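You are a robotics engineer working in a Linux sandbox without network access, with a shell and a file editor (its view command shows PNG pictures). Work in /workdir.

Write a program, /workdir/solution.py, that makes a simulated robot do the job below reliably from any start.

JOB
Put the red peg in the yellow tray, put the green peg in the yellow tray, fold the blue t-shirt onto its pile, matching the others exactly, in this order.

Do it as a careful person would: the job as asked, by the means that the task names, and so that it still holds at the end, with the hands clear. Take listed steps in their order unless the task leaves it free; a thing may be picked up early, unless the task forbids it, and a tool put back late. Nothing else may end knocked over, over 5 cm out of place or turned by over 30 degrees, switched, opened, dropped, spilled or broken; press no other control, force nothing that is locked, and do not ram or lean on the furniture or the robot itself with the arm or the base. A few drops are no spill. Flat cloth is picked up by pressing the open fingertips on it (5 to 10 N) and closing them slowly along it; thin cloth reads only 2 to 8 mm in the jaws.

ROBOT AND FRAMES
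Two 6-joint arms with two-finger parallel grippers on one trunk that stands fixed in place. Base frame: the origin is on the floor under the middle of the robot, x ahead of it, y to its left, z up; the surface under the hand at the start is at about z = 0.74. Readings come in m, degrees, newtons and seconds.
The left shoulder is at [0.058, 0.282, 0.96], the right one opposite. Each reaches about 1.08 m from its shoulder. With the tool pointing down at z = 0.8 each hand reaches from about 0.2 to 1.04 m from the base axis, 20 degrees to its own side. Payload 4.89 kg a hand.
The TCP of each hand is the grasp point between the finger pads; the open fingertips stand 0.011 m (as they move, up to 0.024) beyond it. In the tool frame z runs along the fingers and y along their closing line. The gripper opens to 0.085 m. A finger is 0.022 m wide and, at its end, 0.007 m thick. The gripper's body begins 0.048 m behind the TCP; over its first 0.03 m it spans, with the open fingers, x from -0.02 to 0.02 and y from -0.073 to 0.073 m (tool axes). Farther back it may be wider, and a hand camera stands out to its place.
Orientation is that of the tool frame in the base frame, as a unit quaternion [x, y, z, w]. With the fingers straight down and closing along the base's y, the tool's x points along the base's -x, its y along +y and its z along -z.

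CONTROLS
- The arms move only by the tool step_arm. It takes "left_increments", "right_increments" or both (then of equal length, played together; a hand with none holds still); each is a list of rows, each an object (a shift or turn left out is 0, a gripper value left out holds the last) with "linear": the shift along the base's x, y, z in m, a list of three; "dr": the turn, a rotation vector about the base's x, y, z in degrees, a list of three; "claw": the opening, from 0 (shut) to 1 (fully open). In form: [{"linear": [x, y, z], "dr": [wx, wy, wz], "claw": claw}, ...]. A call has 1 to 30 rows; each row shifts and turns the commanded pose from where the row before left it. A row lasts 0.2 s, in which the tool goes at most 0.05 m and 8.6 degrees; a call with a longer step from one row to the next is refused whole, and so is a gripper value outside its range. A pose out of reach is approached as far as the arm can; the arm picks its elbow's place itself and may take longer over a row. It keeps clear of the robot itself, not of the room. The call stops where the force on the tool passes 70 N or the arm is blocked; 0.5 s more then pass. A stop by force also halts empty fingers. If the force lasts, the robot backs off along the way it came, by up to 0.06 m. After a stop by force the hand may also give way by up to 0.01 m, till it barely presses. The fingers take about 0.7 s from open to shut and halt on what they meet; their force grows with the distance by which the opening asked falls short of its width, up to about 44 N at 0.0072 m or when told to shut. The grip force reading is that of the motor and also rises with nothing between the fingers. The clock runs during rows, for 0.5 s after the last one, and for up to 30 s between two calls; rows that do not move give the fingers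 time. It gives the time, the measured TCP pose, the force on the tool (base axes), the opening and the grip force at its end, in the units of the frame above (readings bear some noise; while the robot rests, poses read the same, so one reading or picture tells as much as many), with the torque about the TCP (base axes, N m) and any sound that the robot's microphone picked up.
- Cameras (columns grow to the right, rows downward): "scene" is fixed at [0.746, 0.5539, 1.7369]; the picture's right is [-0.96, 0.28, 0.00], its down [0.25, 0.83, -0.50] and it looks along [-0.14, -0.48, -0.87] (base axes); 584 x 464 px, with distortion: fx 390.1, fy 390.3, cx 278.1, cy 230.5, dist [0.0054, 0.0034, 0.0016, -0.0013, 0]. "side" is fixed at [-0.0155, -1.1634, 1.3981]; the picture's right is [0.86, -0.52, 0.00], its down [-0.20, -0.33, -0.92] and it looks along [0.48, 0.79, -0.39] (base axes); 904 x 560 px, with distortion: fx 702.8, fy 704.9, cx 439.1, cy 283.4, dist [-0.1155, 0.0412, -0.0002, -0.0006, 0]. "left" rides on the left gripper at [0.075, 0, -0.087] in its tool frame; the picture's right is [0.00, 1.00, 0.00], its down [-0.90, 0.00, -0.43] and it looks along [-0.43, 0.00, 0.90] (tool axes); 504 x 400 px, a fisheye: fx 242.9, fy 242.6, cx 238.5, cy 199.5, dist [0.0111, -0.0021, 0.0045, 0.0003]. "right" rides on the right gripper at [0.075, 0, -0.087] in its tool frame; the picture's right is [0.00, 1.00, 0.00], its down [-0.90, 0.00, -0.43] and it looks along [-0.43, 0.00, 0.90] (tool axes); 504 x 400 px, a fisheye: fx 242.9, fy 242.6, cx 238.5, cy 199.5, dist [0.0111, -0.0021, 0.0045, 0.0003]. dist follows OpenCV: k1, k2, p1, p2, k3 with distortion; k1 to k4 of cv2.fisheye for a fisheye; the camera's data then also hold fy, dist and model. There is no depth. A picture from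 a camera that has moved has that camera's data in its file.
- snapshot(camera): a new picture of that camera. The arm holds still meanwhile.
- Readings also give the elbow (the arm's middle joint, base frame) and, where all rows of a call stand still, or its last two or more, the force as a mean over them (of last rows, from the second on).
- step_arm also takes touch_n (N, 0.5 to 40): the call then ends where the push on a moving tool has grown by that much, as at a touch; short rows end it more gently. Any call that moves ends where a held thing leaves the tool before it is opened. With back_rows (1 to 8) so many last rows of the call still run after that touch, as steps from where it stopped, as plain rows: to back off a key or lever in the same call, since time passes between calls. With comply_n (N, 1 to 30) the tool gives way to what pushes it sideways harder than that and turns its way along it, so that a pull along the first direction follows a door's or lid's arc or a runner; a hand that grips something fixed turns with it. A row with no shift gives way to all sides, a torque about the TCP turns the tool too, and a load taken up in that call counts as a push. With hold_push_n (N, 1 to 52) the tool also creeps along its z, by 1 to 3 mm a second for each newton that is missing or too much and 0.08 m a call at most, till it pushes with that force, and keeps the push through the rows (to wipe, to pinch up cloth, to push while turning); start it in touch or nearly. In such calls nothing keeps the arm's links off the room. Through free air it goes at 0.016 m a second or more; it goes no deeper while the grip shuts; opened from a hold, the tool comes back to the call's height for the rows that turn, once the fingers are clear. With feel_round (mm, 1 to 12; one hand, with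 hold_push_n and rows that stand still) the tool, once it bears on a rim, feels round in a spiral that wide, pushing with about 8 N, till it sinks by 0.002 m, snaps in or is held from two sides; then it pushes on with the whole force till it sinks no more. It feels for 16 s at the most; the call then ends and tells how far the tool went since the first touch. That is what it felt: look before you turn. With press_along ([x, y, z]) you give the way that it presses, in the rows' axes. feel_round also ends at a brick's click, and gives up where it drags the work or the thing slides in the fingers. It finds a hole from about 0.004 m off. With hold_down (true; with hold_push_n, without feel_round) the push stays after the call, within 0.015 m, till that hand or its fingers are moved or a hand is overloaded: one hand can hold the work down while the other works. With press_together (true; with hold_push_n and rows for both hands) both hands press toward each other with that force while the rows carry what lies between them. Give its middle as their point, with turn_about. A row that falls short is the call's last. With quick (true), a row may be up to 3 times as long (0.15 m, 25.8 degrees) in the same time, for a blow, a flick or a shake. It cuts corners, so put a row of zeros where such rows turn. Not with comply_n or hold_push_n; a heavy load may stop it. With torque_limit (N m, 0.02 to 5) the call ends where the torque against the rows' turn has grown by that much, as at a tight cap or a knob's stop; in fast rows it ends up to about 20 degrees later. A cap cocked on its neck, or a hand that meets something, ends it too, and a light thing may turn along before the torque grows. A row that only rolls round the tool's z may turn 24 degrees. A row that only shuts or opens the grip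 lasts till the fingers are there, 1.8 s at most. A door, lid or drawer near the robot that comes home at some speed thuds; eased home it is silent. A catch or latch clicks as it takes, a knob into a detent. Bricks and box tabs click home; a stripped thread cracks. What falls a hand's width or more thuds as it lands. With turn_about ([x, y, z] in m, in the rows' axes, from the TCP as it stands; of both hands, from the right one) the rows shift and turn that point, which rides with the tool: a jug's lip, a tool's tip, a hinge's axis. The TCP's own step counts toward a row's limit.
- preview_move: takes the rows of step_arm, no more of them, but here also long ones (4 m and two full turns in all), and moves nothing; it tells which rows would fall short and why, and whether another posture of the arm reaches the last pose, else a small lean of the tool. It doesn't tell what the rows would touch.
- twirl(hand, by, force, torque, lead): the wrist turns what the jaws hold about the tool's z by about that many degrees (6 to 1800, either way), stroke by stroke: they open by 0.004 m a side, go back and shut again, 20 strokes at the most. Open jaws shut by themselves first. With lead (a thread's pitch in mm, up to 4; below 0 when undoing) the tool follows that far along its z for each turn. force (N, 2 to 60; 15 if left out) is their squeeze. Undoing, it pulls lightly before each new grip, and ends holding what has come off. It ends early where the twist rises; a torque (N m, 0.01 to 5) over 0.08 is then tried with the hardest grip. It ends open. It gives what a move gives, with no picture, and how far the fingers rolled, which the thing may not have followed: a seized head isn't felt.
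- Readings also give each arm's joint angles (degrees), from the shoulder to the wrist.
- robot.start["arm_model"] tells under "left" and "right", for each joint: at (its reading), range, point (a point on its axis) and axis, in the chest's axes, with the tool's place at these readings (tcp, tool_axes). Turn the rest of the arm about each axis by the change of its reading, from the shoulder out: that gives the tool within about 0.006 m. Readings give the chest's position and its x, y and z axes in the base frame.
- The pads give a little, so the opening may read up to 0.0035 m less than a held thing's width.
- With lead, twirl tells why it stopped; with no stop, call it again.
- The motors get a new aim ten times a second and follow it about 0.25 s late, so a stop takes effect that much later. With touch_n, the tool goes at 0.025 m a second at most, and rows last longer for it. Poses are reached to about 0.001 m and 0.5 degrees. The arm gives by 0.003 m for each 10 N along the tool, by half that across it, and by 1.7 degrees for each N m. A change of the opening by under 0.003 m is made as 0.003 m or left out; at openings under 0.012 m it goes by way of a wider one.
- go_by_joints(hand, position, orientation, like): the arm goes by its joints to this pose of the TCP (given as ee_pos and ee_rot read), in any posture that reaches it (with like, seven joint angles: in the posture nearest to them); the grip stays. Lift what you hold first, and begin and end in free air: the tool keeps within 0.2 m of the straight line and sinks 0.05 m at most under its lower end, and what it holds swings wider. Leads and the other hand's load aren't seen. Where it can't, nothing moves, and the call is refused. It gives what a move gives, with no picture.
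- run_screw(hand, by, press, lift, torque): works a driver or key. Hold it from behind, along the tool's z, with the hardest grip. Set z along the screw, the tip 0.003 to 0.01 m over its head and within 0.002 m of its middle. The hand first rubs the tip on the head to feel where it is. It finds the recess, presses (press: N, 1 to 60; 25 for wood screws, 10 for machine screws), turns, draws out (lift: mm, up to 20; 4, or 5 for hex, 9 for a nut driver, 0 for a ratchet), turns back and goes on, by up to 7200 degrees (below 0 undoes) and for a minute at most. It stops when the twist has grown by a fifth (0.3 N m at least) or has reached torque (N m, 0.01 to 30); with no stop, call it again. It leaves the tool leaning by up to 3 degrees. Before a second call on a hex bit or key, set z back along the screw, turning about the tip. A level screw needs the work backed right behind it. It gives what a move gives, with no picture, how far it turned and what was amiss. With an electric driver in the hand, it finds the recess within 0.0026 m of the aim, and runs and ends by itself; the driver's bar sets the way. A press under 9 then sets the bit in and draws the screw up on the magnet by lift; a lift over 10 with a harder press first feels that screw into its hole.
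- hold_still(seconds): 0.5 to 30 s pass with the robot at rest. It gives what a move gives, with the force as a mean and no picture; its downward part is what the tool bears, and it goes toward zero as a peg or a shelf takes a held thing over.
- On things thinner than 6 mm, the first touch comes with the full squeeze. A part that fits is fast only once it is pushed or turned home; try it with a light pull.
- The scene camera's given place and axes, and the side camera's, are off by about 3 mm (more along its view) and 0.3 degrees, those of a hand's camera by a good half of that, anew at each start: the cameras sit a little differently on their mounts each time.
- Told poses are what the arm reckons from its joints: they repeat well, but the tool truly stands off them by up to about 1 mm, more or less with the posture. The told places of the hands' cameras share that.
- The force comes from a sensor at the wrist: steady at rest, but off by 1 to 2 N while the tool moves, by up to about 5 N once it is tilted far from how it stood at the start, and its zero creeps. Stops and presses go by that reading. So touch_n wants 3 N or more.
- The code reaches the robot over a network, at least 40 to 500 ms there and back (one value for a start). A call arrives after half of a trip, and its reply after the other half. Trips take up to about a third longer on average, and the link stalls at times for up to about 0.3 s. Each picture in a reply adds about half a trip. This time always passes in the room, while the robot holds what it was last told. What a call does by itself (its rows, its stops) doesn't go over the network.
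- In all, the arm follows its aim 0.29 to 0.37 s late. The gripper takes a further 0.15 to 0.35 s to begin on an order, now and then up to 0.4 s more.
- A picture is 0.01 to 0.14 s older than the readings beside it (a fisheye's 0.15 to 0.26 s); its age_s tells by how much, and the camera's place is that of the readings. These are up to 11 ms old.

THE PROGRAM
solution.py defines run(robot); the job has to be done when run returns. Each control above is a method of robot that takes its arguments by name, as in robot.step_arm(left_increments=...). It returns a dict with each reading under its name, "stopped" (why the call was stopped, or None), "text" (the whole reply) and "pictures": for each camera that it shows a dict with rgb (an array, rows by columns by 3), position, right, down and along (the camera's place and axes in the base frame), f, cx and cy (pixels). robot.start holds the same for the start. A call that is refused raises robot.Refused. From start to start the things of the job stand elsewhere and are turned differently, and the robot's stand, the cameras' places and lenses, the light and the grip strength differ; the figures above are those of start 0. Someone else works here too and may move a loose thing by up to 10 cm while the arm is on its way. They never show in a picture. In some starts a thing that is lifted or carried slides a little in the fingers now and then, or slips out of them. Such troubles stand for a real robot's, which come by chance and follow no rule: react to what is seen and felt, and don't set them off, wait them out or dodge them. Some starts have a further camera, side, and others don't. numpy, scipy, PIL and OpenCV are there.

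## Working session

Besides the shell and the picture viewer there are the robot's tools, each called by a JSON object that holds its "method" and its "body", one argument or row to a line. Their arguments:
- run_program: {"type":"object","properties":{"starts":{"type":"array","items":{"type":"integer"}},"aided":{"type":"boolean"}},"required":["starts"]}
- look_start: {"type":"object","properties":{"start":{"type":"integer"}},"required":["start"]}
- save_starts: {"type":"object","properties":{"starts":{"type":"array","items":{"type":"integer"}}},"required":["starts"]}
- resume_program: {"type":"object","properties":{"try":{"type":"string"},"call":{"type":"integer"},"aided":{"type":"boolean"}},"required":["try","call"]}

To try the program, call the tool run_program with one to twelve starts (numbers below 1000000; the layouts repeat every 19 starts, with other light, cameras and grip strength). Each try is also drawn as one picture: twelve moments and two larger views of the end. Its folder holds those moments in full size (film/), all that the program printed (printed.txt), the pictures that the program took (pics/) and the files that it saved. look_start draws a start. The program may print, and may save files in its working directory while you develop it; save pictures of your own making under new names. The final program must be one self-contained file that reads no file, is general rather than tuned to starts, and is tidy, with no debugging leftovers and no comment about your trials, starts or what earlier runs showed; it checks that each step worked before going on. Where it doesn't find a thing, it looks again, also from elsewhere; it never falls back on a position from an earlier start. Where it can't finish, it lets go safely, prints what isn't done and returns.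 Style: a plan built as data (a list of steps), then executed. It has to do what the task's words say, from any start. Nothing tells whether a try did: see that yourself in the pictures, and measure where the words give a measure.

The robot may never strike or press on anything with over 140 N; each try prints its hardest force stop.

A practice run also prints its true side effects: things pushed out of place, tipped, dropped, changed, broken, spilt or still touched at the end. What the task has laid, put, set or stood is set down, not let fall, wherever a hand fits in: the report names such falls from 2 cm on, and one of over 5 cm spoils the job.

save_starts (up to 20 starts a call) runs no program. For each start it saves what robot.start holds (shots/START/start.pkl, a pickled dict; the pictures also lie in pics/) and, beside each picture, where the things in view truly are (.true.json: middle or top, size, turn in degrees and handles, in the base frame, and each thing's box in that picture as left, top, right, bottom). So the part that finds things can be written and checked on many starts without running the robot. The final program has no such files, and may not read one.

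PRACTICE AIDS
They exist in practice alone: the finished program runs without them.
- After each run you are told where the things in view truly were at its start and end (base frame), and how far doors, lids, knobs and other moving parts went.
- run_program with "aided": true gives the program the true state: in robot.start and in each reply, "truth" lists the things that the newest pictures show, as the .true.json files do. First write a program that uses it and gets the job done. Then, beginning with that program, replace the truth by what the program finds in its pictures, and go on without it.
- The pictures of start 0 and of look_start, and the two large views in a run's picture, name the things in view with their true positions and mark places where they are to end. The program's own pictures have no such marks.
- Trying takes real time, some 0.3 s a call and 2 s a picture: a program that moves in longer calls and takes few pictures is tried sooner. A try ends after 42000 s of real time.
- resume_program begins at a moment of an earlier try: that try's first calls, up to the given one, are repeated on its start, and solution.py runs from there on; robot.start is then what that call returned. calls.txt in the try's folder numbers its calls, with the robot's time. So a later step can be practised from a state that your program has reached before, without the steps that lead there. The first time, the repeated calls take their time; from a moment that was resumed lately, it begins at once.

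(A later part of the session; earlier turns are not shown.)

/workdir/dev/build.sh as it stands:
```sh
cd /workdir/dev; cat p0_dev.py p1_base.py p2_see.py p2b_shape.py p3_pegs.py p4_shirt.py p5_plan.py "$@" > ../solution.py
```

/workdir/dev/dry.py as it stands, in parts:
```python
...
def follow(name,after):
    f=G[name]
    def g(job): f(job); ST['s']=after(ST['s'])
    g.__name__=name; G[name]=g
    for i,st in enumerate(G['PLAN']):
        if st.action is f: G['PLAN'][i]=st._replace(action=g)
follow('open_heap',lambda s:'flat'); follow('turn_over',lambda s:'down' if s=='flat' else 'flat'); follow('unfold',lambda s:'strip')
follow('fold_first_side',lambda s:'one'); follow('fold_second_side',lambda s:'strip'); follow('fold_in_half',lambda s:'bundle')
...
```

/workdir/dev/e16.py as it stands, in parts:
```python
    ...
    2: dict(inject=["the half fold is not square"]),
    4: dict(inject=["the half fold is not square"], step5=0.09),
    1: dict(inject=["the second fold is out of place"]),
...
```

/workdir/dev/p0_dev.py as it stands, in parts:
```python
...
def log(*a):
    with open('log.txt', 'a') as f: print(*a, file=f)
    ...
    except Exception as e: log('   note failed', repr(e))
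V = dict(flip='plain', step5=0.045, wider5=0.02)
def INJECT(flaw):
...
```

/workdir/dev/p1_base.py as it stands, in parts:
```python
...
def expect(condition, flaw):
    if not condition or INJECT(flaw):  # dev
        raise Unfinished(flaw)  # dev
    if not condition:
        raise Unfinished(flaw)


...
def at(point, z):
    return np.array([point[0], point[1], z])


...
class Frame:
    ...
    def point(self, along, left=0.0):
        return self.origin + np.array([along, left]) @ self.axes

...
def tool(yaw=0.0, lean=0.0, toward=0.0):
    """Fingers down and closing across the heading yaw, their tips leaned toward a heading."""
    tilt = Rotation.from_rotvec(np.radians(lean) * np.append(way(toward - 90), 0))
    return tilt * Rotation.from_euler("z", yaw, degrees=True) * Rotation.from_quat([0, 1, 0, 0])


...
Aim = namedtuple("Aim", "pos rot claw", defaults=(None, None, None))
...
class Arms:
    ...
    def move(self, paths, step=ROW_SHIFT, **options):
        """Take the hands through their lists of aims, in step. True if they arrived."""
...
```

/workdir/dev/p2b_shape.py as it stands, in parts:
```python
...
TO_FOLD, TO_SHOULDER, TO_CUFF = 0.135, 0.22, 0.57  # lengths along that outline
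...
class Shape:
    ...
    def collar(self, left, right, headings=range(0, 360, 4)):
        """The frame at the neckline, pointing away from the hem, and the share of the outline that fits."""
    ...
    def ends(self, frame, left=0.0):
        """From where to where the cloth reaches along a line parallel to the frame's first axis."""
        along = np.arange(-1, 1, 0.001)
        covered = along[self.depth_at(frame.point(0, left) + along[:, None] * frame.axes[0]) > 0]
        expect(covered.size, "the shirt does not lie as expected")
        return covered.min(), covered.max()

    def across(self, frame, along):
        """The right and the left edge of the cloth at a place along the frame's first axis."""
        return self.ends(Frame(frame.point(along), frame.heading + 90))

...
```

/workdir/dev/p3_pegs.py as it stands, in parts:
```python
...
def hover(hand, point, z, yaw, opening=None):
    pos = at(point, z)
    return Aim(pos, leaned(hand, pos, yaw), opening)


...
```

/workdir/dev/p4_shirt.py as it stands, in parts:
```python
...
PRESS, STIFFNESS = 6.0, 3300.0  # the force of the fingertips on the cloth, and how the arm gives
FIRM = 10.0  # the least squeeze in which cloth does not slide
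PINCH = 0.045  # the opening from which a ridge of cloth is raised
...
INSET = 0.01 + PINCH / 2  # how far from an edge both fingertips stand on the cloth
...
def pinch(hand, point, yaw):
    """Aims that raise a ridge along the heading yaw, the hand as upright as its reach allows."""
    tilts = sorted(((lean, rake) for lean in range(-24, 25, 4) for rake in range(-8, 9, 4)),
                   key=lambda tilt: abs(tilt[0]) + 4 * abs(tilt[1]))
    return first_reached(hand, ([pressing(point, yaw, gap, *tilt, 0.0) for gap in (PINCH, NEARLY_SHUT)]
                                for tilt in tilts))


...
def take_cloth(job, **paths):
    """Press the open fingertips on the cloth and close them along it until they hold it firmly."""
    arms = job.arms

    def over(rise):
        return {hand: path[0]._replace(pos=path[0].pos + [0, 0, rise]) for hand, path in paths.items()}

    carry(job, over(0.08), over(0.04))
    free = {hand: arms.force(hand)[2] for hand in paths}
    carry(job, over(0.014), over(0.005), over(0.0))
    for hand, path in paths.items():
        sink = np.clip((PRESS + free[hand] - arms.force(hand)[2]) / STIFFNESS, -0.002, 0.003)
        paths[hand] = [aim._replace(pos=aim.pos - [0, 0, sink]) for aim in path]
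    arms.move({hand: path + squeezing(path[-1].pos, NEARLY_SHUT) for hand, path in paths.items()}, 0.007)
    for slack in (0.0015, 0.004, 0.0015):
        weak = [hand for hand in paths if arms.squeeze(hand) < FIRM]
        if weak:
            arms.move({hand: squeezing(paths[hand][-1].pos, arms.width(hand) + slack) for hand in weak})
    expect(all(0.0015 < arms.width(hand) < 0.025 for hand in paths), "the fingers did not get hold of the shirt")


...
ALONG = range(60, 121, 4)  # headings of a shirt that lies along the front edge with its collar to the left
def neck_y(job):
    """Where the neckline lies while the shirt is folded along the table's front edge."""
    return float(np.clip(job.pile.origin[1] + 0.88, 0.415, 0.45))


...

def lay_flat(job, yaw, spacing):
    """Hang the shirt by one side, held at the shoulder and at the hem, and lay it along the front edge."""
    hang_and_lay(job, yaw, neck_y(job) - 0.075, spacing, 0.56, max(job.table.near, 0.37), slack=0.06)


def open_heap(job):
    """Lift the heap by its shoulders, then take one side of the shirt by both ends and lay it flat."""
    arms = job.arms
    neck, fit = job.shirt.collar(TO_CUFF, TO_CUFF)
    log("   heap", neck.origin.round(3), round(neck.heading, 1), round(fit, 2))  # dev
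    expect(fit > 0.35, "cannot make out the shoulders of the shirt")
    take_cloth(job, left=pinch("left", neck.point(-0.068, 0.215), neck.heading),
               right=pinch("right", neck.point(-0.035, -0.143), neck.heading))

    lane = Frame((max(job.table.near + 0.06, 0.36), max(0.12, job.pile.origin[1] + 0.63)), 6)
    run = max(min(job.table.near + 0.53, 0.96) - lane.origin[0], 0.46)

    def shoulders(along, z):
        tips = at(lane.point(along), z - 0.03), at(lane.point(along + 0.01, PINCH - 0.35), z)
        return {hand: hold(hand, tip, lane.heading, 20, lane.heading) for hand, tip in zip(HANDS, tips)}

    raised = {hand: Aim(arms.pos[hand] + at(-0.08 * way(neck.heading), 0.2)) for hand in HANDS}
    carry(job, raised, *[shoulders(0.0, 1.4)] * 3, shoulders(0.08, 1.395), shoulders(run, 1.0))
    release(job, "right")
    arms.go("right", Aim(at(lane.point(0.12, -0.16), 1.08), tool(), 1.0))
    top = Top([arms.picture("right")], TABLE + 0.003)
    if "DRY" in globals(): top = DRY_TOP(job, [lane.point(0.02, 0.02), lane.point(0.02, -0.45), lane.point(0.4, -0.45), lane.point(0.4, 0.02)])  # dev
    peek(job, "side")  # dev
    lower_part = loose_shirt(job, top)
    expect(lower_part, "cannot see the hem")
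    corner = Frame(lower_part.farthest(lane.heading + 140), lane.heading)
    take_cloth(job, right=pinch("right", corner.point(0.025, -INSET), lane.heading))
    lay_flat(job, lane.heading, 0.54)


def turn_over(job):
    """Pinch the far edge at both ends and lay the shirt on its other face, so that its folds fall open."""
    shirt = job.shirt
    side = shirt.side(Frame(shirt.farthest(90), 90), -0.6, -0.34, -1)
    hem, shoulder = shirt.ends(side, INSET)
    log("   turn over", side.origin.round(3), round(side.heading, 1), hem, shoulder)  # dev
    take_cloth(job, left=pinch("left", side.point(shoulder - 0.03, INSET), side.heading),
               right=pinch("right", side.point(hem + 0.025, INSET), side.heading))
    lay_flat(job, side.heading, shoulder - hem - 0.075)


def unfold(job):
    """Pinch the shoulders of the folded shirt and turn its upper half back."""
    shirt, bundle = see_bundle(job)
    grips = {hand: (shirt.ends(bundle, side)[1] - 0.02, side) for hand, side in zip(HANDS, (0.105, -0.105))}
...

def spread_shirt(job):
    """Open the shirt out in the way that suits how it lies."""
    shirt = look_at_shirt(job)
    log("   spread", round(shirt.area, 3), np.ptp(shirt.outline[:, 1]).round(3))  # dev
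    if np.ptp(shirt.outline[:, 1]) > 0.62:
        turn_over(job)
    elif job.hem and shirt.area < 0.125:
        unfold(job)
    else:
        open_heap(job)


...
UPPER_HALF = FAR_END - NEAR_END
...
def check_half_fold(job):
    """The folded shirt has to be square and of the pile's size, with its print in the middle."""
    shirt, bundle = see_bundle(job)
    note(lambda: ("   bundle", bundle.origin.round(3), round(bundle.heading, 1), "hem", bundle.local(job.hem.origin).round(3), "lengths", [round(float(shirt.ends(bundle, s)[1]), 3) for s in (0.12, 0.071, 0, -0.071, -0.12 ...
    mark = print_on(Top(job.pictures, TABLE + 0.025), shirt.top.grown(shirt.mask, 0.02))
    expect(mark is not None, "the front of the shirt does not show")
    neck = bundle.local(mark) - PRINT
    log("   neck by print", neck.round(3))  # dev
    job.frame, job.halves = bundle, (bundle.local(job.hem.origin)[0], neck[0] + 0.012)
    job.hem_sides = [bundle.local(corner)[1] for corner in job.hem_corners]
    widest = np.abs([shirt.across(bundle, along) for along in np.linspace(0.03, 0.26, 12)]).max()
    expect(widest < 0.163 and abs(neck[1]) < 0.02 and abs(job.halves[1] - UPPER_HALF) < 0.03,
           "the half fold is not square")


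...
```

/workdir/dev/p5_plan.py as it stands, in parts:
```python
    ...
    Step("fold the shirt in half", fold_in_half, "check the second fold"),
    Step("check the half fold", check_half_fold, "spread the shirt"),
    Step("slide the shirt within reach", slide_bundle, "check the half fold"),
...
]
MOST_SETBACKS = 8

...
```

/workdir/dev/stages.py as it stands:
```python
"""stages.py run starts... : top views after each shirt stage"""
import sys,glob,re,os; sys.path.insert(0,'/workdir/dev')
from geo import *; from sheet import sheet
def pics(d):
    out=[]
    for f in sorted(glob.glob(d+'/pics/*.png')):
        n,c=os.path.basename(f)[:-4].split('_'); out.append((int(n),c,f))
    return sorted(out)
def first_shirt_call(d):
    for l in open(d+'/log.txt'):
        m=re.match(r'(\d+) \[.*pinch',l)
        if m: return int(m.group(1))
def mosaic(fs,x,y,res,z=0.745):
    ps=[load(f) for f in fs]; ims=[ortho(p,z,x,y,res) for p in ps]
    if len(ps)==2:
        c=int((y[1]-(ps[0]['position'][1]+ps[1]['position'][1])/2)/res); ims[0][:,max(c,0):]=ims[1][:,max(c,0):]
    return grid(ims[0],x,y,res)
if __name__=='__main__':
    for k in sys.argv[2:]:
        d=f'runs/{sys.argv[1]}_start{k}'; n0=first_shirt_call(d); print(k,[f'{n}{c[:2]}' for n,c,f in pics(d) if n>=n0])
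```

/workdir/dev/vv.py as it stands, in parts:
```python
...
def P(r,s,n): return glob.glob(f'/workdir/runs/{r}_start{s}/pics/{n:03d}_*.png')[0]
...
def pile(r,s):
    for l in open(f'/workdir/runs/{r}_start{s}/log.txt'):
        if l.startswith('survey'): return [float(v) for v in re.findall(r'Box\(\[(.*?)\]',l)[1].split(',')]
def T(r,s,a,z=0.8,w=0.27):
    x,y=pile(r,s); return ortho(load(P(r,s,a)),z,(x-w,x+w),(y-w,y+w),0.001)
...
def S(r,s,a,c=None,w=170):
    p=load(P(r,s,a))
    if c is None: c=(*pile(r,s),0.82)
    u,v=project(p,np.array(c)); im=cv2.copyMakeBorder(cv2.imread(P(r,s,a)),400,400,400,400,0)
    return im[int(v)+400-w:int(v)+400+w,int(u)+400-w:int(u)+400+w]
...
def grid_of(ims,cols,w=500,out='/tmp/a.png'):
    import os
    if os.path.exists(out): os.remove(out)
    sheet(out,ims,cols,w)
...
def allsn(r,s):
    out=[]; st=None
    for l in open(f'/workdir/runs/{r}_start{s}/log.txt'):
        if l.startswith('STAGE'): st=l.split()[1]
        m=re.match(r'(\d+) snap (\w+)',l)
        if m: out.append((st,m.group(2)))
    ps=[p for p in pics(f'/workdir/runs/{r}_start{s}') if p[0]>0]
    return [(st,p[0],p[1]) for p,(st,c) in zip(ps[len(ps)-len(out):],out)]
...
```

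View /tmp/a.png

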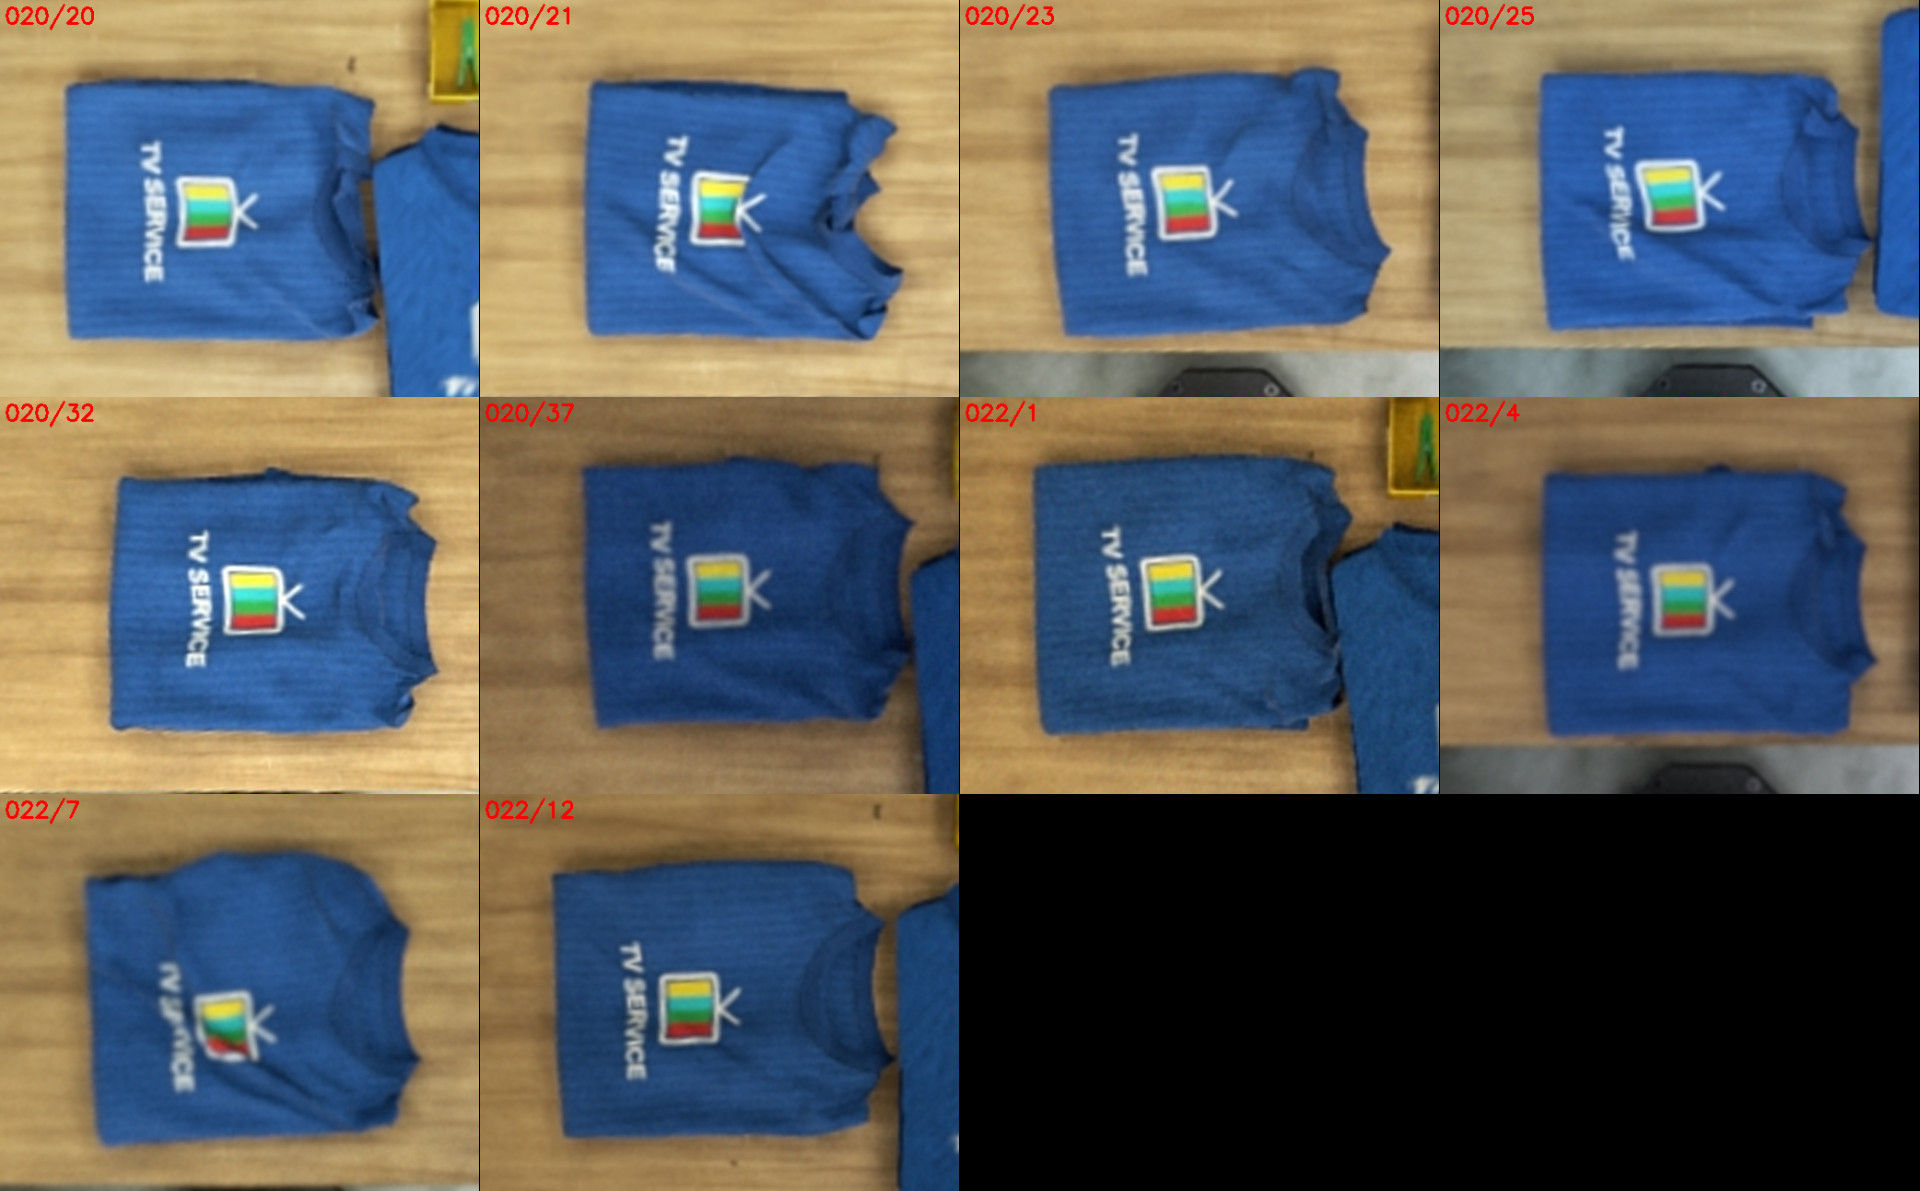

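```bash
cd /workdir/dev; cp p4_shirt.py p4_shirt_022.txt; python3 - <<'EOF'
s=open('p4_shirt.py').read()
def rep(a,b,n=1):
    global s
    assert s.count(a)>=1,a
    s=s.replace(a,b)
rep("FIRM = 10.0","FIRM = 16.0")
rep("for slack in (0.0015, 0.004, 0.0015):","for slack in (0.0015, 0.004, 0.0015, 0.004, 0.0025):")
rep("np.clip(job.pile.origin[1] + 0.88, 0.415, 0.45)","np.clip(job.pile.origin[1] + 0.9, 0.415, 0.485)")
rep("expect(fit > 0.35,","expect(fit > 0.42,")
a=s.index("def turn_over(job):"); b=s.index("def spread_shirt(job):")
s=s[:a]+'''def turn_over(job):
    """Pinch the far shoulder and the far corner of the hem and turn the shirt over, so that its folds fall open."""
    shirt = job.shirt
    neck, fit = shirt.collar(TO_FOLD, TO_FOLD, ALONG)
    expect(fit > 0.6, "cannot make out the collar")
    shoulder = neck.point(-0.068, max(shirt.across(neck, -0.068)[0] + INSET, -0.215))
    side = shirt.side(neck, -0.55, -0.34, -1)
    corner = side.point(shirt.ends(side, INSET)[0] + 0.025, INSET)
    log("   turn over", neck.origin.round(3), round(neck.heading, 1), round(fit, 2), shoulder.round(3), corner.round(3))  # dev
    take_cloth(job, left=pinch("left", shoulder, neck.heading), right=pinch("right", corner, side.heading))
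    lay_flat(job, neck.heading)


'''+s[b:]
rep("def lay_flat(job, yaw, spacing):","def lay_flat(job, yaw):")
rep("neck_y(job) - 0.075, spacing, 0.56","neck_y(job) - 0.075, 0.54, 0.56")
rep("lay_flat(job, lane.heading, 0.54)","lay_flat(job, lane.heading)")
rep('''    elif job.hem and shirt.area < 0.125:
        unfold(job)
''','')
rep('''    expect(widest < 0.163 and abs(neck[1]) < 0.02 and abs(job.halves[1] - UPPER_HALF) < 0.03,''','''    expect(widest < 0.19 and abs(neck[1]) < 0.045 and abs(job.halves[1] - UPPER_HALF) < 0.05,''')
open('p4_shirt.py','w').write(s)
s=open('p5_plan.py').read()
rep('check_half_fold, "spread the shirt")','check_half_fold)')
rep("MOST_SETBACKS = 8","MOST_SETBACKS = 4")
open('p5_plan.py','w').write(s)
s=open('p0_dev.py').read()
rep("step5=0.045","step5=0.09")
open('p0_dev.py','w').write(s)
s=open('dry.py').read()
rep("; follow('unfold',lambda s:'strip')","")
open('dry.py','w').write(s)
EOF
sh build.sh; python3 dry.py 1 10 0 17 18 12 15
```

```text
start 1
  call 71 lay_on_pile carry 1190  clear 0.032 (8, 1)
Both pegs are in the tray and the shirt is folded on its pile.
  t 127.1
start 10
Both pegs are in the tray and the shirt is folded on its pile.
  t 127.1
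start 0
Both pegs are in the tray and the shirt is folded on its pile.
  t 127.7
start 17
Both pegs are in the tray and the shirt is folded on its pile.
  t 127.3
start 18
  call 71 lay_on_pile carry 1190  clear 0.026 (8, 1)
Both pegs are in the tray and the shirt is folded on its pile.
  t 126.7
start 12
Both pegs are in the tray and the shirt is folded on its pile.
  t 127.5
start 15
  call 49 fold_in_half carry 772  clear 0.032 (3, 6)
Both pegs are in the tray and the shirt is folded on its pile.
  t 127.3
numpy/_core/fromnumeric.py:3860: RuntimeWarning: Mean of empty slice.
  return _methods._mean(a, axis=axis, dtype=dtype,
numpy/_core/_methods.py:144: RuntimeWarning: invalid value encountered in scalar divide
  ret = ret.dtype.type(ret / rcount)
```

```bash
cd /workdir/dev; for n in -3 3; do echo NOISE $n; NOISE=$n python3 dry.py 1 10 0 17 18 12 14 4 2>/dev/null | grep -v Both | grep -v '^  t' | tr '\n' ';' ; echo; done; INJ='the first fold is out of place;the second fold is out of place' python3 dry.py 1 14 4 13 2>/dev/null; grep "grip" /workdir/tmp/log.txt | tail -0; rm -f /workdir/tmp/log.txt; python3 dry.py 1 >/dev/null 2>&1; grep -E "grip|STAGE" /workdir/tmp/log.txt
```

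```text
NOISE -3
start 1;  call 49 fold_in_half carry 772  clear 0.035 (1, 5);  call 71 lay_on_pile carry 1190  clear 0.032 (8, 1);start 10;start 0;start 17;start 18;  call 71 lay_on_pile carry 1190  clear 0.026 (8, 1);start 12;  call 49 fold_in_half carry 772  clear 0.040 (3, 6);start 14;  call 81 put_pile_back go 1116  clear -0.076 (6, 4);  call 82 put_pile_back go 1117  clear -0.072 (6, 6);  call 83 put_pile_back go 1118  clear -0.081 (6, 6);  call 84 check_result check_result 1270  clear -0.049 (6, 5);start 4;  call 49 fold_in_half carry 772  clear 0.022 (3, 6);  call 50 fold_in_half carry 774  clear 0.038 (3, 6);
NOISE 3
start 1;  call 71 lay_on_pile carry 1190  clear 0.031 (8, 1);start 10;start 0;start 17;start 18;  call 71 lay_on_pile carry 1190  clear 0.026 (8, 1);start 12;start 14;  call 51 fold_in_half take_cloth 1031  wall -0.017;  call 81 put_pile_back go 1116  clear -0.077 (6, 4);  call 82 put_pile_back go 1117  clear -0.073 (6, 6);  call 83 put_pile_back go 1118  clear -0.081 (6, 6);  call 84 check_result check_result 1270  clear -0.047 (6, 5);start 4;  call 49 fold_in_half carry 772  clear 0.038 (3, 6);
start 1
Could not check the first fold: the first fold is out of place.
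Could not check the second fold: the second fold is out of place.
  call 138 lay_on_pile carry 1190  clear 0.032 (8, 1)
Both pegs are in the tray and the shirt is folded on its pile.
  t 248.6
start 14
Could not check the first fold: the first fold is out of place.
Could not check the second fold: the second fold is out of place.
  call 116 fold_in_half carry 772  clear 0.038 (3, 6)
  call 148 put_pile_back go 1116  clear -0.075 (6, 4)
  call 149 put_pile_back go 1117  clear -0.072 (6, 6)
  call 150 put_pile_back go 1118  clear -0.081 (6, 6)
  call 151 check_result check_result 1270  clear -0.050 (6, 5)
Both pegs are in the tray and the shirt is folded on its pile.
  t 274.5
start 4
Could not check the first fold: the first fold is out of place.
Could not check the second fold: the second fold is out of place.
  call 116 fold_in_half carry 772  clear 0.030 (3, 6)
Both pegs are in the tray and the shirt is folded on its pile.
  t 248.2
start 13
Could not check the first fold: the first fold is out of place.
Could not check the second fold: the second fold is out of place.
  call 116 fold_in_half carry 772  clear 0.032 (3, 6)
  call 145 put_pile_back go 1116  clear -0.079 (6, 4)
  call 146 put_pile_back go 1117  clear -0.061 (5, 5)
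  call 147 put_pile_back go 1118  clear -0.079 (5, 4)
  call 148 check_result check_result 1270  clear -0.070 (6, 6)
Both pegs are in the tray and the shirt is folded on its pile.
  t 267.4
STAGE spread_shirt
   grip left [0.583 0.242 0.762] [-4.  0.  0.]
   grip right [ 0.589 -0.117  0.762] [-4.  0.  0.]
   grip right [0.406 0.213 0.762] [6. 0. 0.]
STAGE check_flat
STAGE fold_first_side
   grip left [0.722 0.433 0.762] [90.  0.  0.]
   grip right [ 0.722 -0.161  0.762] [90.  0.  0.]
STAGE check_first_fold
STAGE fold_second_side
   grip left [0.888 0.311 0.762] [90.  0.  0.]
   grip right [ 0.765 -0.16   0.762] [90.  0.  0.]
STAGE check_second_fold
STAGE fold_in_half
   grip left [0.681 0.446 0.761] [ -30.    4. -120.]
   grip right [0.424 0.443 0.763] [30. 16. 16.]
STAGE check_half_fold
STAGE slide_bundle
STAGE bring_pile_near
STAGE lay_on_pile
   grip left [ 0.676 -0.163  0.762] [ -90.    7. -180.]
   grip right [ 0.434 -0.163  0.762] [-90.   7.   0.]
STAGE put_pile_back
STAGE check_result
```

```bash
cd /workdir/dev; grep -n -A22 "def put_pile_back" p4_shirt_020.txt; grep -n -B2 -A12 "release(job, \*HANDS, opening=0.05)" p4_shirt_020.txt; for s in 20 21 23 25 32 37; do grep -E "push|slide" /workdir/runs/020_start$s/log.txt | grep -v '^[0-9]' | tr '\n' ' '; echo; done; cat kin.py
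```

```text
382:def put_pile_back(job):
383-    by = (job.home - job.pile.origin)[1]
384-    if abs(by) > 0.012:
385-        push_pile(job, by)
386-        look_at_pile(job)  # dev
387-
388-
389-def see_pile(job):
390-    found = find_pile(Top.around(job.pictures, PILE_TOP - 0.012, job.pile.origin, 0.26, 0.002))
391-    log("   pile", job.pile, "->", found)  # dev
392-    if found and length(found.origin - job.pile.origin) < 0.12 and found.size[1] < 0.3:
393-        job.pile = found
394-    return job.pile
395-
396-
397-def lay_on_pile(job):
398-    """Scoop up all layers at both shoulders, lift the folded shirt and lay it on the pile, fold first."""
399-    shirt, bundle = see_bundle(job)
400-    pile = job.pile if "DRY" in globals() else see_pile(job)
401-    drop = (job.slid or bundle.local(job.strip.origin)[0]) - 0.018
402-    signs = dict(zip(HANDS, (1, -1)))
403-    sides = dict(zip(HANDS, shirt.ends(Frame(bundle.point(drop), bundle.heading + 90))[::-1]))
404-    paths, grips = {}, {}
433-          station(pile, PILE_TOP, end - 0.025, 0.06, lean), station(pile, PILE_TOP, end, 0.024, lean, 20), step=0.035)
434-    peek(job)  # dev
435:    release(job, *HANDS, opening=0.05)
436-    look_at_pile(job)
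437-
438-
439-def look_at_pile(job):
440-    pile = job.pile
441-    job.arms.move({"left": [Aim(at((0.55, 0.2), 1.15), tool(), 1.0)],
442-                   "right": [hover("right", pile.point(0.05), 1.14, pile.heading, 1.0)]})
443-    top = Top.around([job.arms.picture("right")], PILE_TOP + 0.012, pile.origin, 0.36, 0.0015)
444-    peek(job)  # dev
445-    note(lambda: ("   on pile", pile, *(f(pile.local(top.xy[top.patches(top.cloth, 0.02)[0]]), axis=0).round(3) for f in (np.min, np.max)), "neck", pile.local(print_on(top, top.cloth) - PRINT @ pile.axes).round(3)))  # dev
446-
STAGE slide_bundle    slide 0.0    push 0.0 
STAGE slide_bundle    slide 0.0    push 0.0 
STAGE slide_bundle    slide 0.0    push 0.0 
STAGE slide_bundle    slide 0.0    push 0.0 
STAGE slide_bundle    slide 0.0    push 0.02 
STAGE slide_bundle    slide 0.02    push 0.0 
def chain(hand, pos, rot):
    m = 1.0 if hand == 'left' else -1.0
    R = rot.as_matrix(); z = R[:, 2]; base = np.array([0.06, 0.42 * m, 0.96]); pos = np.asarray(pos, float)
    w = pos - 0.242 * z - base
    r = np.hypot(w[0], w[1])
    head = np.arctan2(w[1], w[0]) + m * np.arcsin(min(0.134 / r, 1))
    out = np.array([np.cos(head), np.sin(head), 0]); lat = np.array([-out[1], out[0], 0])
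    a = np.cross(z, lat); a /= np.linalg.norm(a)
    v = w - 0.1 * a; d = np.hypot(v @ out, v[2]); use = d / 0.817
    el = np.arccos(np.clip((d * d - 0.425 ** 2 - 0.392 ** 2) / (2 * 0.425 * 0.392), -1, 1))
    sh = np.arctan2(v @ out, v[2]) - np.arctan2(0.392 * np.sin(el), 0.425 + 0.392 * np.cos(el))
    w1 = sh + el - np.arctan2(-a[2], a @ out)
    w2 = np.arccos(-m * z @ lat)
    w3 = -m * np.arctan2(R[:, 1] @ a, -R[:, 0] @ a)
    inn = -m * lat; E = base + 0.425 * (np.sin(sh) * out + np.cos(sh) * np.array([0, 0, 1.0])); V = base + v; W = base + w
    caps = [(base, base + 0.16 * inn, 0.062), (base + 0.138 * inn, E + 0.138 * inn, 0.052), (E + 0.15 * inn, E + 0.01 * inn, 0.06),
            (E + 0.007 * inn, V - 0.127 * inn, 0.042), (V - 0.15 * inn, V, 0.042), (V - 0.025 * a, W, 0.042), (W - 0.025 * z, pos - 0.09 * z, 0.045),
            (pos - 0.09 * z, pos, 0.025), (pos - 0.1 * z, pos - 0.095 * z + 0.085 * R[:, 0], 0.025)]
    return np.degrees([-m * head, sh, el, w1, w2, w3]), use, caps
def joints(hand, pos, rot):
    return chain(hand, pos, rot)[:2]
def beads(caps):
    t = np.linspace(0, 1, 12)[:, None]
    return np.vstack([a + t * (b - a) for a, b, r in caps]), np.repeat([c[2] for c in caps], 12)
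def clearance(L, R):
    p, r = beads(chain('left', *L)[2]); q, s = beads(chain('right', *R)[2])
    d = np.linalg.norm(p[:, None] - q[None], axis=2) - r[:, None] - s[None]
    i, j = np.unravel_index(d.argmin(), d.shape)
    return d.min(), (i // 12, j // 12), (p[:, 1] + r).max()
```

```bash
cd /workdir/dev; python3 - <<'EOF'
s=open('p4_shirt.py').read()
def rep(a,b,n=1):
    global s
    assert s.count(a)>=1,a
    s=s.replace(a,b)
rep('''def put_pile_back(job):
    by = (job.pile_home - job.pile.origin)[1]
    if abs(by) > 0.012:
''','''def rise_over_pile(job):
    """Take the left hand out of the way and hold the right one over the pile."""
    job.arms.move({"left": [Aim(at((0.55, 0.2), 1.15), tool(), 1.0)],
                   "right": [hover("right", job.pile.point(0.05), 1.14, job.pile.heading, 1.0)]})


def put_pile_back(job):
    by = (job.pile_home - job.pile.origin)[1]
    if abs(by) > 0.012:
        rise_over_pile(job)
''')
rep('''    job.arms.move({"left": [Aim(at((0.55, 0.2), 1.15), tool(), 1.0)],
                   "right": [hover("right", pile.point(0.05), 1.14, pile.heading, 1.0)]})
    picture''','''    rise_over_pile(job)
    picture''')
open('p4_shirt.py','w').write(s)
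EOF
sh build.sh; python3 dry.py 0 1 2 3 4 5 6 7 8 9 10 11 12 13 14 15 16 17 18 2>/dev/null | grep -v Both | grep -v '^  t' | tr '\n' ';'; python3 - <<'EOF'
from vv import *
ims=[]
for r,ss in (('020',(20,21,23,25,32,37)),('022',(1,12))):
    for s in ss:
        a=allsn(r,s)
        n=[x[1] for x in a if x[2]=='right'][-1]
        im=T(r,s,n,0.79,0.24); cv2.putText(im,f'{r}/{s}',(5,25),0,0.8,(0,0,255),2); ims.append(im)
grid_of(ims,4,480)
EOF
```

```text
start 0;start 1;  call 71 lay_on_pile carry 1197  clear 0.032 (8, 1);start 2;  call 49 fold_in_half carry 772  clear 0.032 (3, 6);start 3;  call 49 fold_in_half carry 772  clear 0.032 (3, 6);start 4;  call 49 fold_in_half carry 772  clear 0.030 (3, 6);start 5;  call 49 fold_in_half carry 772  clear 0.032 (3, 6);start 6;  call 49 fold_in_half carry 772  clear 0.039 (3, 6);start 7;  call 1 check_result overview 43  wall 0.002;  call 49 fold_in_half carry 772  clear 0.032 (3, 6);start 8;  call 49 fold_in_half carry 772  clear 0.032 (3, 6);start 9;  call 49 fold_in_half carry 772  clear 0.032 (3, 6);start 10;start 11;  call 49 fold_in_half carry 772  clear 0.032 (3, 6);start 12;start 13;  call 49 fold_in_half carry 772  clear 0.032 (3, 6);start 14;  call 49 fold_in_half carry 772  clear 0.038 (3, 6);start 15;  call 49 fold_in_half carry 772  clear 0.032 (3, 6);start 16;  call 49 fold_in_half carry 772  clear 0.030 (3, 6);start 17;start 18;  call 71 lay_on_pile carry 1197  clear 0.026 (8, 1);
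```

View /tmp/a.png

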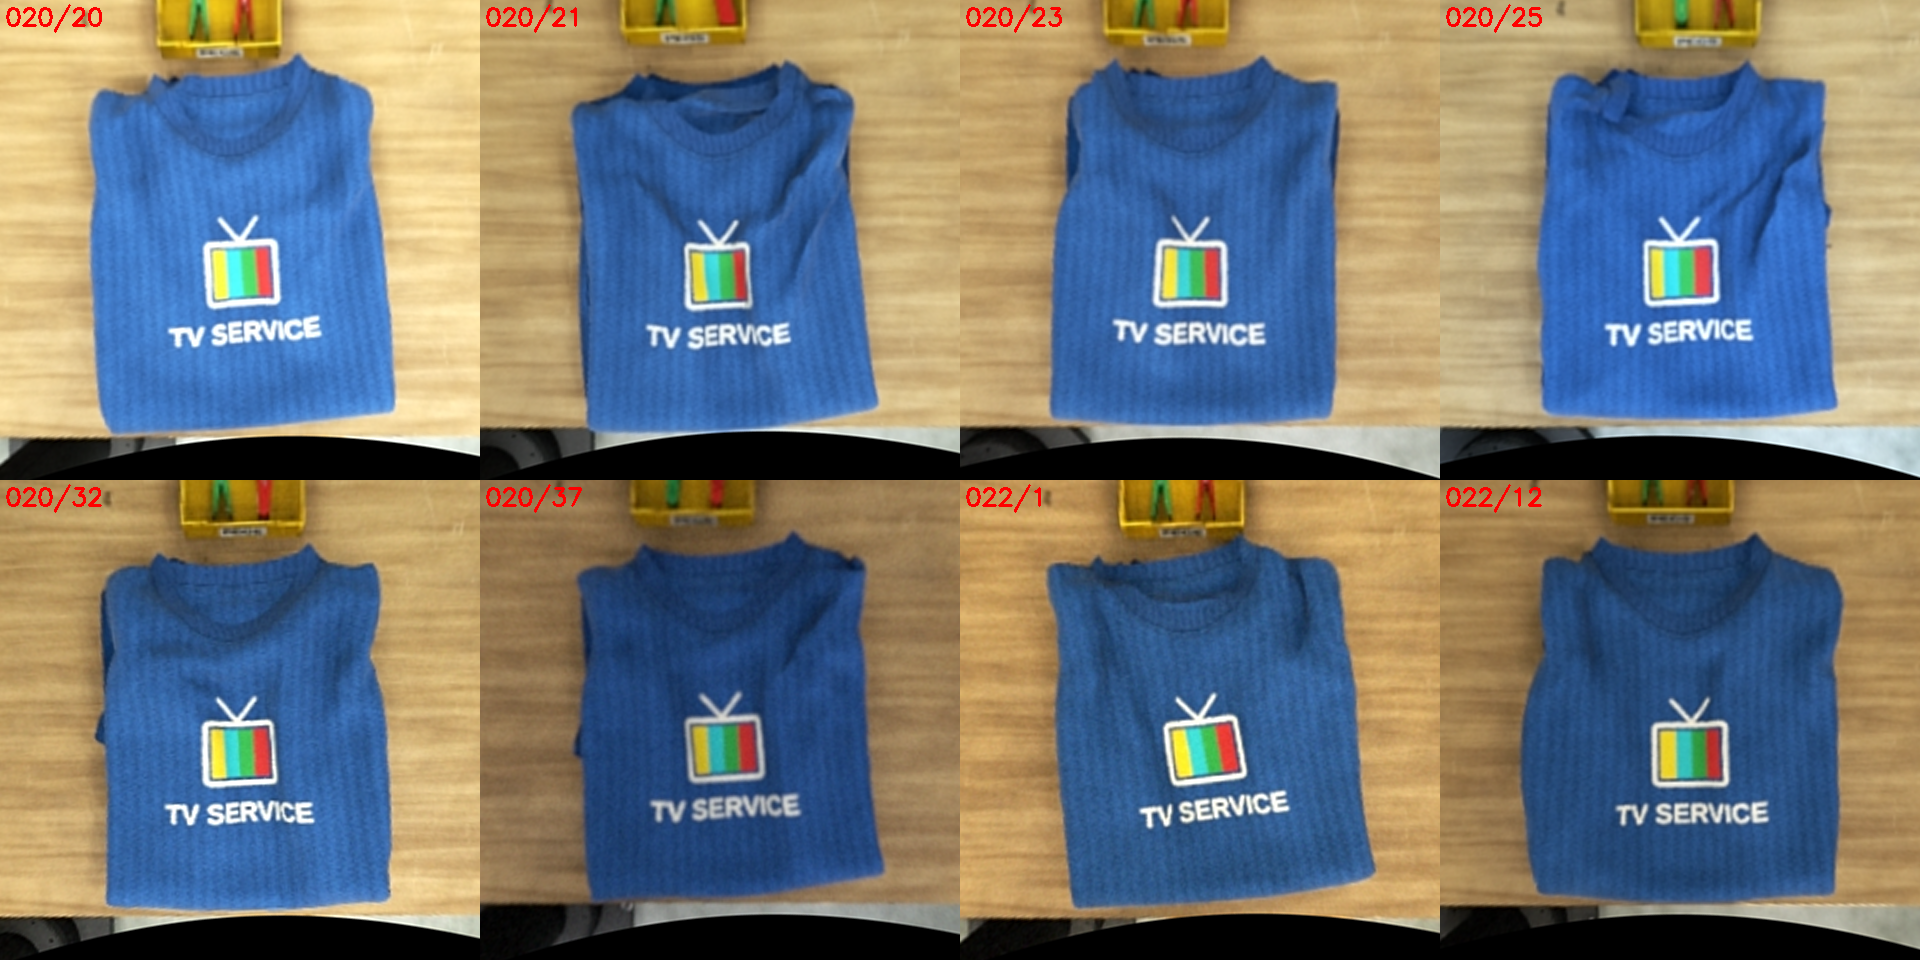

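```bash
cd /workdir/dev; ls ../runs/020_start32 ../runs/020_start32/film; python3 - <<'EOF'
from vv import *
ims=[]
for r,s in (('020',32),('020',37),('022',4),('022',1)):
    a=allsn(r,s); i=[k for k,x in enumerate(a) if x[0]=='fold_in_half'][-1]
    j=[k for k,x in enumerate(a[:i]) if x[2]=='left'][-1]
    ims.append(mosaic([P(r,s,a[j][1]),P(r,s,a[j+1][1])],(0.33,0.78),(-0.3,0.48),0.001))
    sc=a[i]; print(r,s,sc)
    ims.append(cv2.resize(S(r,s,sc[1],(0.55,-0.05,0.78),90),None,fx=3,fy=3,interpolation=cv2.INTER_CUBIC))
grid_of(ims,4,480)
EOF
```

```text
../runs/020_start32:
calls.txt
film
film.png
log.txt
pics
printed.txt
solution.py

../runs/020_start32/film:
00_0s.png
01_21s.png
02_48s.png
03_68s.png
04_84s.png
05_111s.png
06_133s.png
07_160s.png
08_191s.png
09_216s.png
10_251s.png
11_269s.png
020 32 ('fold_in_half', 135, 'scene')
020 37 ('fold_in_half', 148, 'scene')
022 4 ('fold_in_half', 144, 'scene')
022 1 ('fold_in_half', 183, 'scene')
```

View /tmp/a.png

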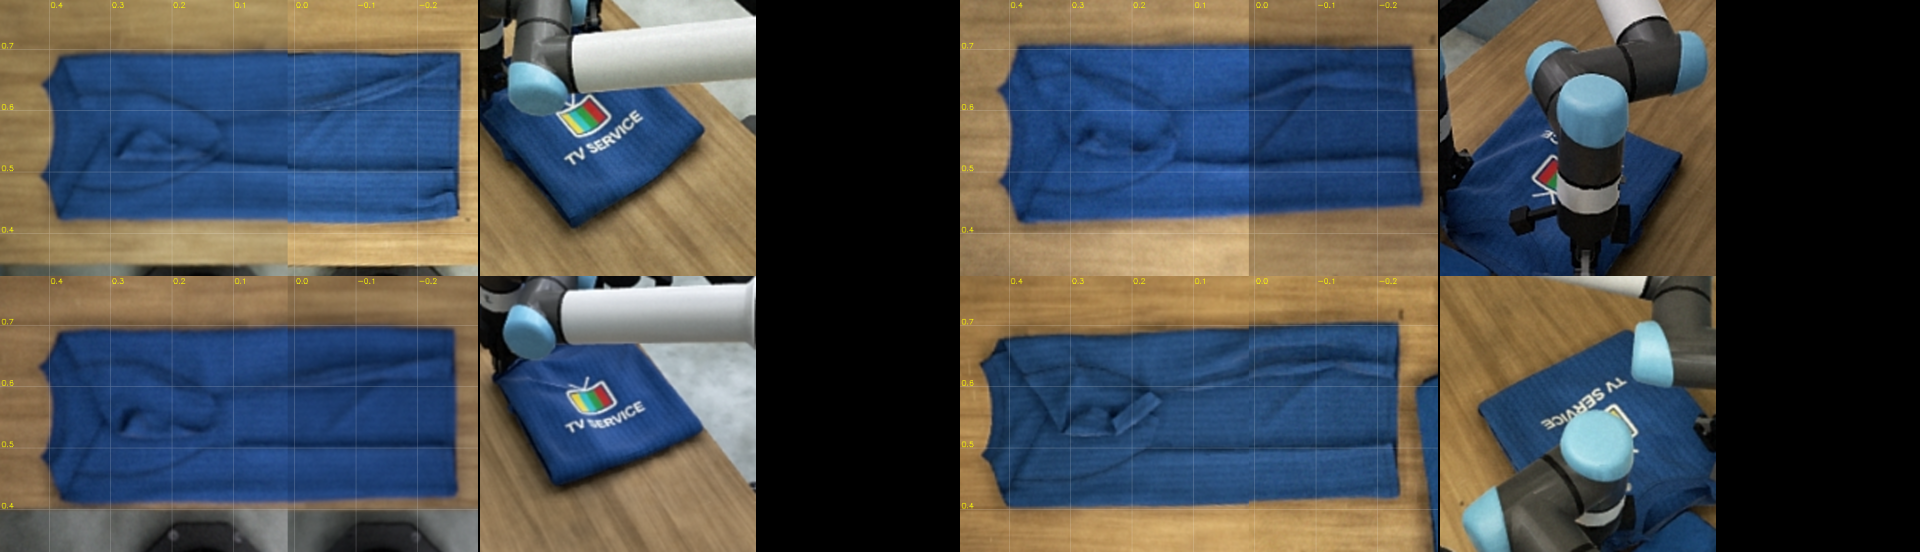

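```bash
cd /workdir; cd dev; sh build.sh; cd /workdir; python3 -c "
import ast;ast.parse(open('solution.py').read())"; cd dev; python3 offline.py 020/20 020/25 2>&1 | cut -c1-220
```

```text
== 020/20
   spread 0.144 0.58
   heap [0.625 0.015] -5.5 0.52
   flat [0.575 0.419] 87.4 0.94 side 85.9 [-0.649 -0.23 ] 0.308 [0.56242734 0.20316586]
   one side [0.541 0.442] 88.4 0.93 fold 90.0 [-0.004 -0.136] sleeve [-0.167 -0.176] corner [-0.63 -0.07] 0.262
   strip [0.562 0.437] 87.8 0.95 89.5 [-0.    -0.003] edges [[0.131, 0.136, 0.136, 0.135, 0.137, 0.137, 0.134, 0.133, 0.133, 0.135, 0.134, 0.132], [0.135, 0.135, 0.136, 0.136, 0.134, 0.135, 0.135, 0.135, 0.134, 0.134, 0.
      starts [[-0.048, -0.11], [-0.043, 0.113]] hem -0.654 crease -0.352
   by print Box([0.4655, -0.4126], 3.3, [0.3523, 0.2795])
   pile Box([0.4656, -0.4132], 3.3, [0.3523, 0.2795]) -> Box([0.4656, -0.4132], 3.3, [0.3523, 0.2795])
   bundle [0.558 0.067] -91.9 hem [0.284 0.006] lengths [0.326, 0.313, 0.32, 0.328, 0.332] widths [[-0.14, 0.139], [-0.14, 0.139], [-0.139, 0.141], [-0.139, 0.14], [-0.138, 0.136]]
   neck by print [ 0.348 -0.008]
   on pile Box([0.4656, -0.4132], 3.3, [0.3523, 0.2795]) [-0.185 -0.144] [0.178 0.149] neck [ 0.163 -0.005] Box([0.4617, -0.4106], 3.3, [0.3634, 0.2928]) fill 0.918
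== 020/25
   spread 0.148 0.59
   heap [ 0.777 -0.113] -15.2 0.5
   flat [0.581 0.365] 81.1 0.94 side 81.6 [-0.655 -0.25 ] 0.278 [0.5541631  0.14862159]
   one side [0.552 0.403] 90.7 0.95 fold 90.5 [ 0.001 -0.146] sleeve [-0.161 -0.183] corner [-0.627 -0.079] 0.269
   strip [0.577 0.4  ] 90.4 0.93 90.4 [-0.    -0.018] edges [[0.134, 0.137, 0.138, 0.135, 0.133, 0.133, 0.132, 0.132, 0.13, 0.13, 0.131, 0.134], [0.136, 0.137, 0.137, 0.136, 0.136, 0.133, 0.132, 0.132, 0.132, 0.131, 0.13
      starts [[-0.043, -0.112], [-0.05, 0.108]] hem -0.659 crease -0.352
   by print Box([0.6057, -0.4709], -1.3, [0.3517, 0.28])
   pile Box([0.6057, -0.4754], -1.3, [0.3517, 0.28]) -> Box([0.6057, -0.4754], -1.3, [0.3517, 0.28])
   bundle [0.564 0.044] -90.0 hem [0.303 0.001] lengths [0.331, 0.357, 0.357, 0.357, 0.343] widths [[-0.142, 0.137], [-0.138, 0.137], [-0.137, 0.137], [-0.137, 0.14], [-0.137, 0.137]]
   neck by print [0.354 0.   ]
   on pile Box([0.6057, -0.4754], -1.3, [0.3517, 0.28]) [-0.178 -0.158] [0.175 0.141] neck [ 0.163 -0.006] Box([0.6043, -0.4841], -1.3, [0.3533, 0.2989]) fill 0.9
```

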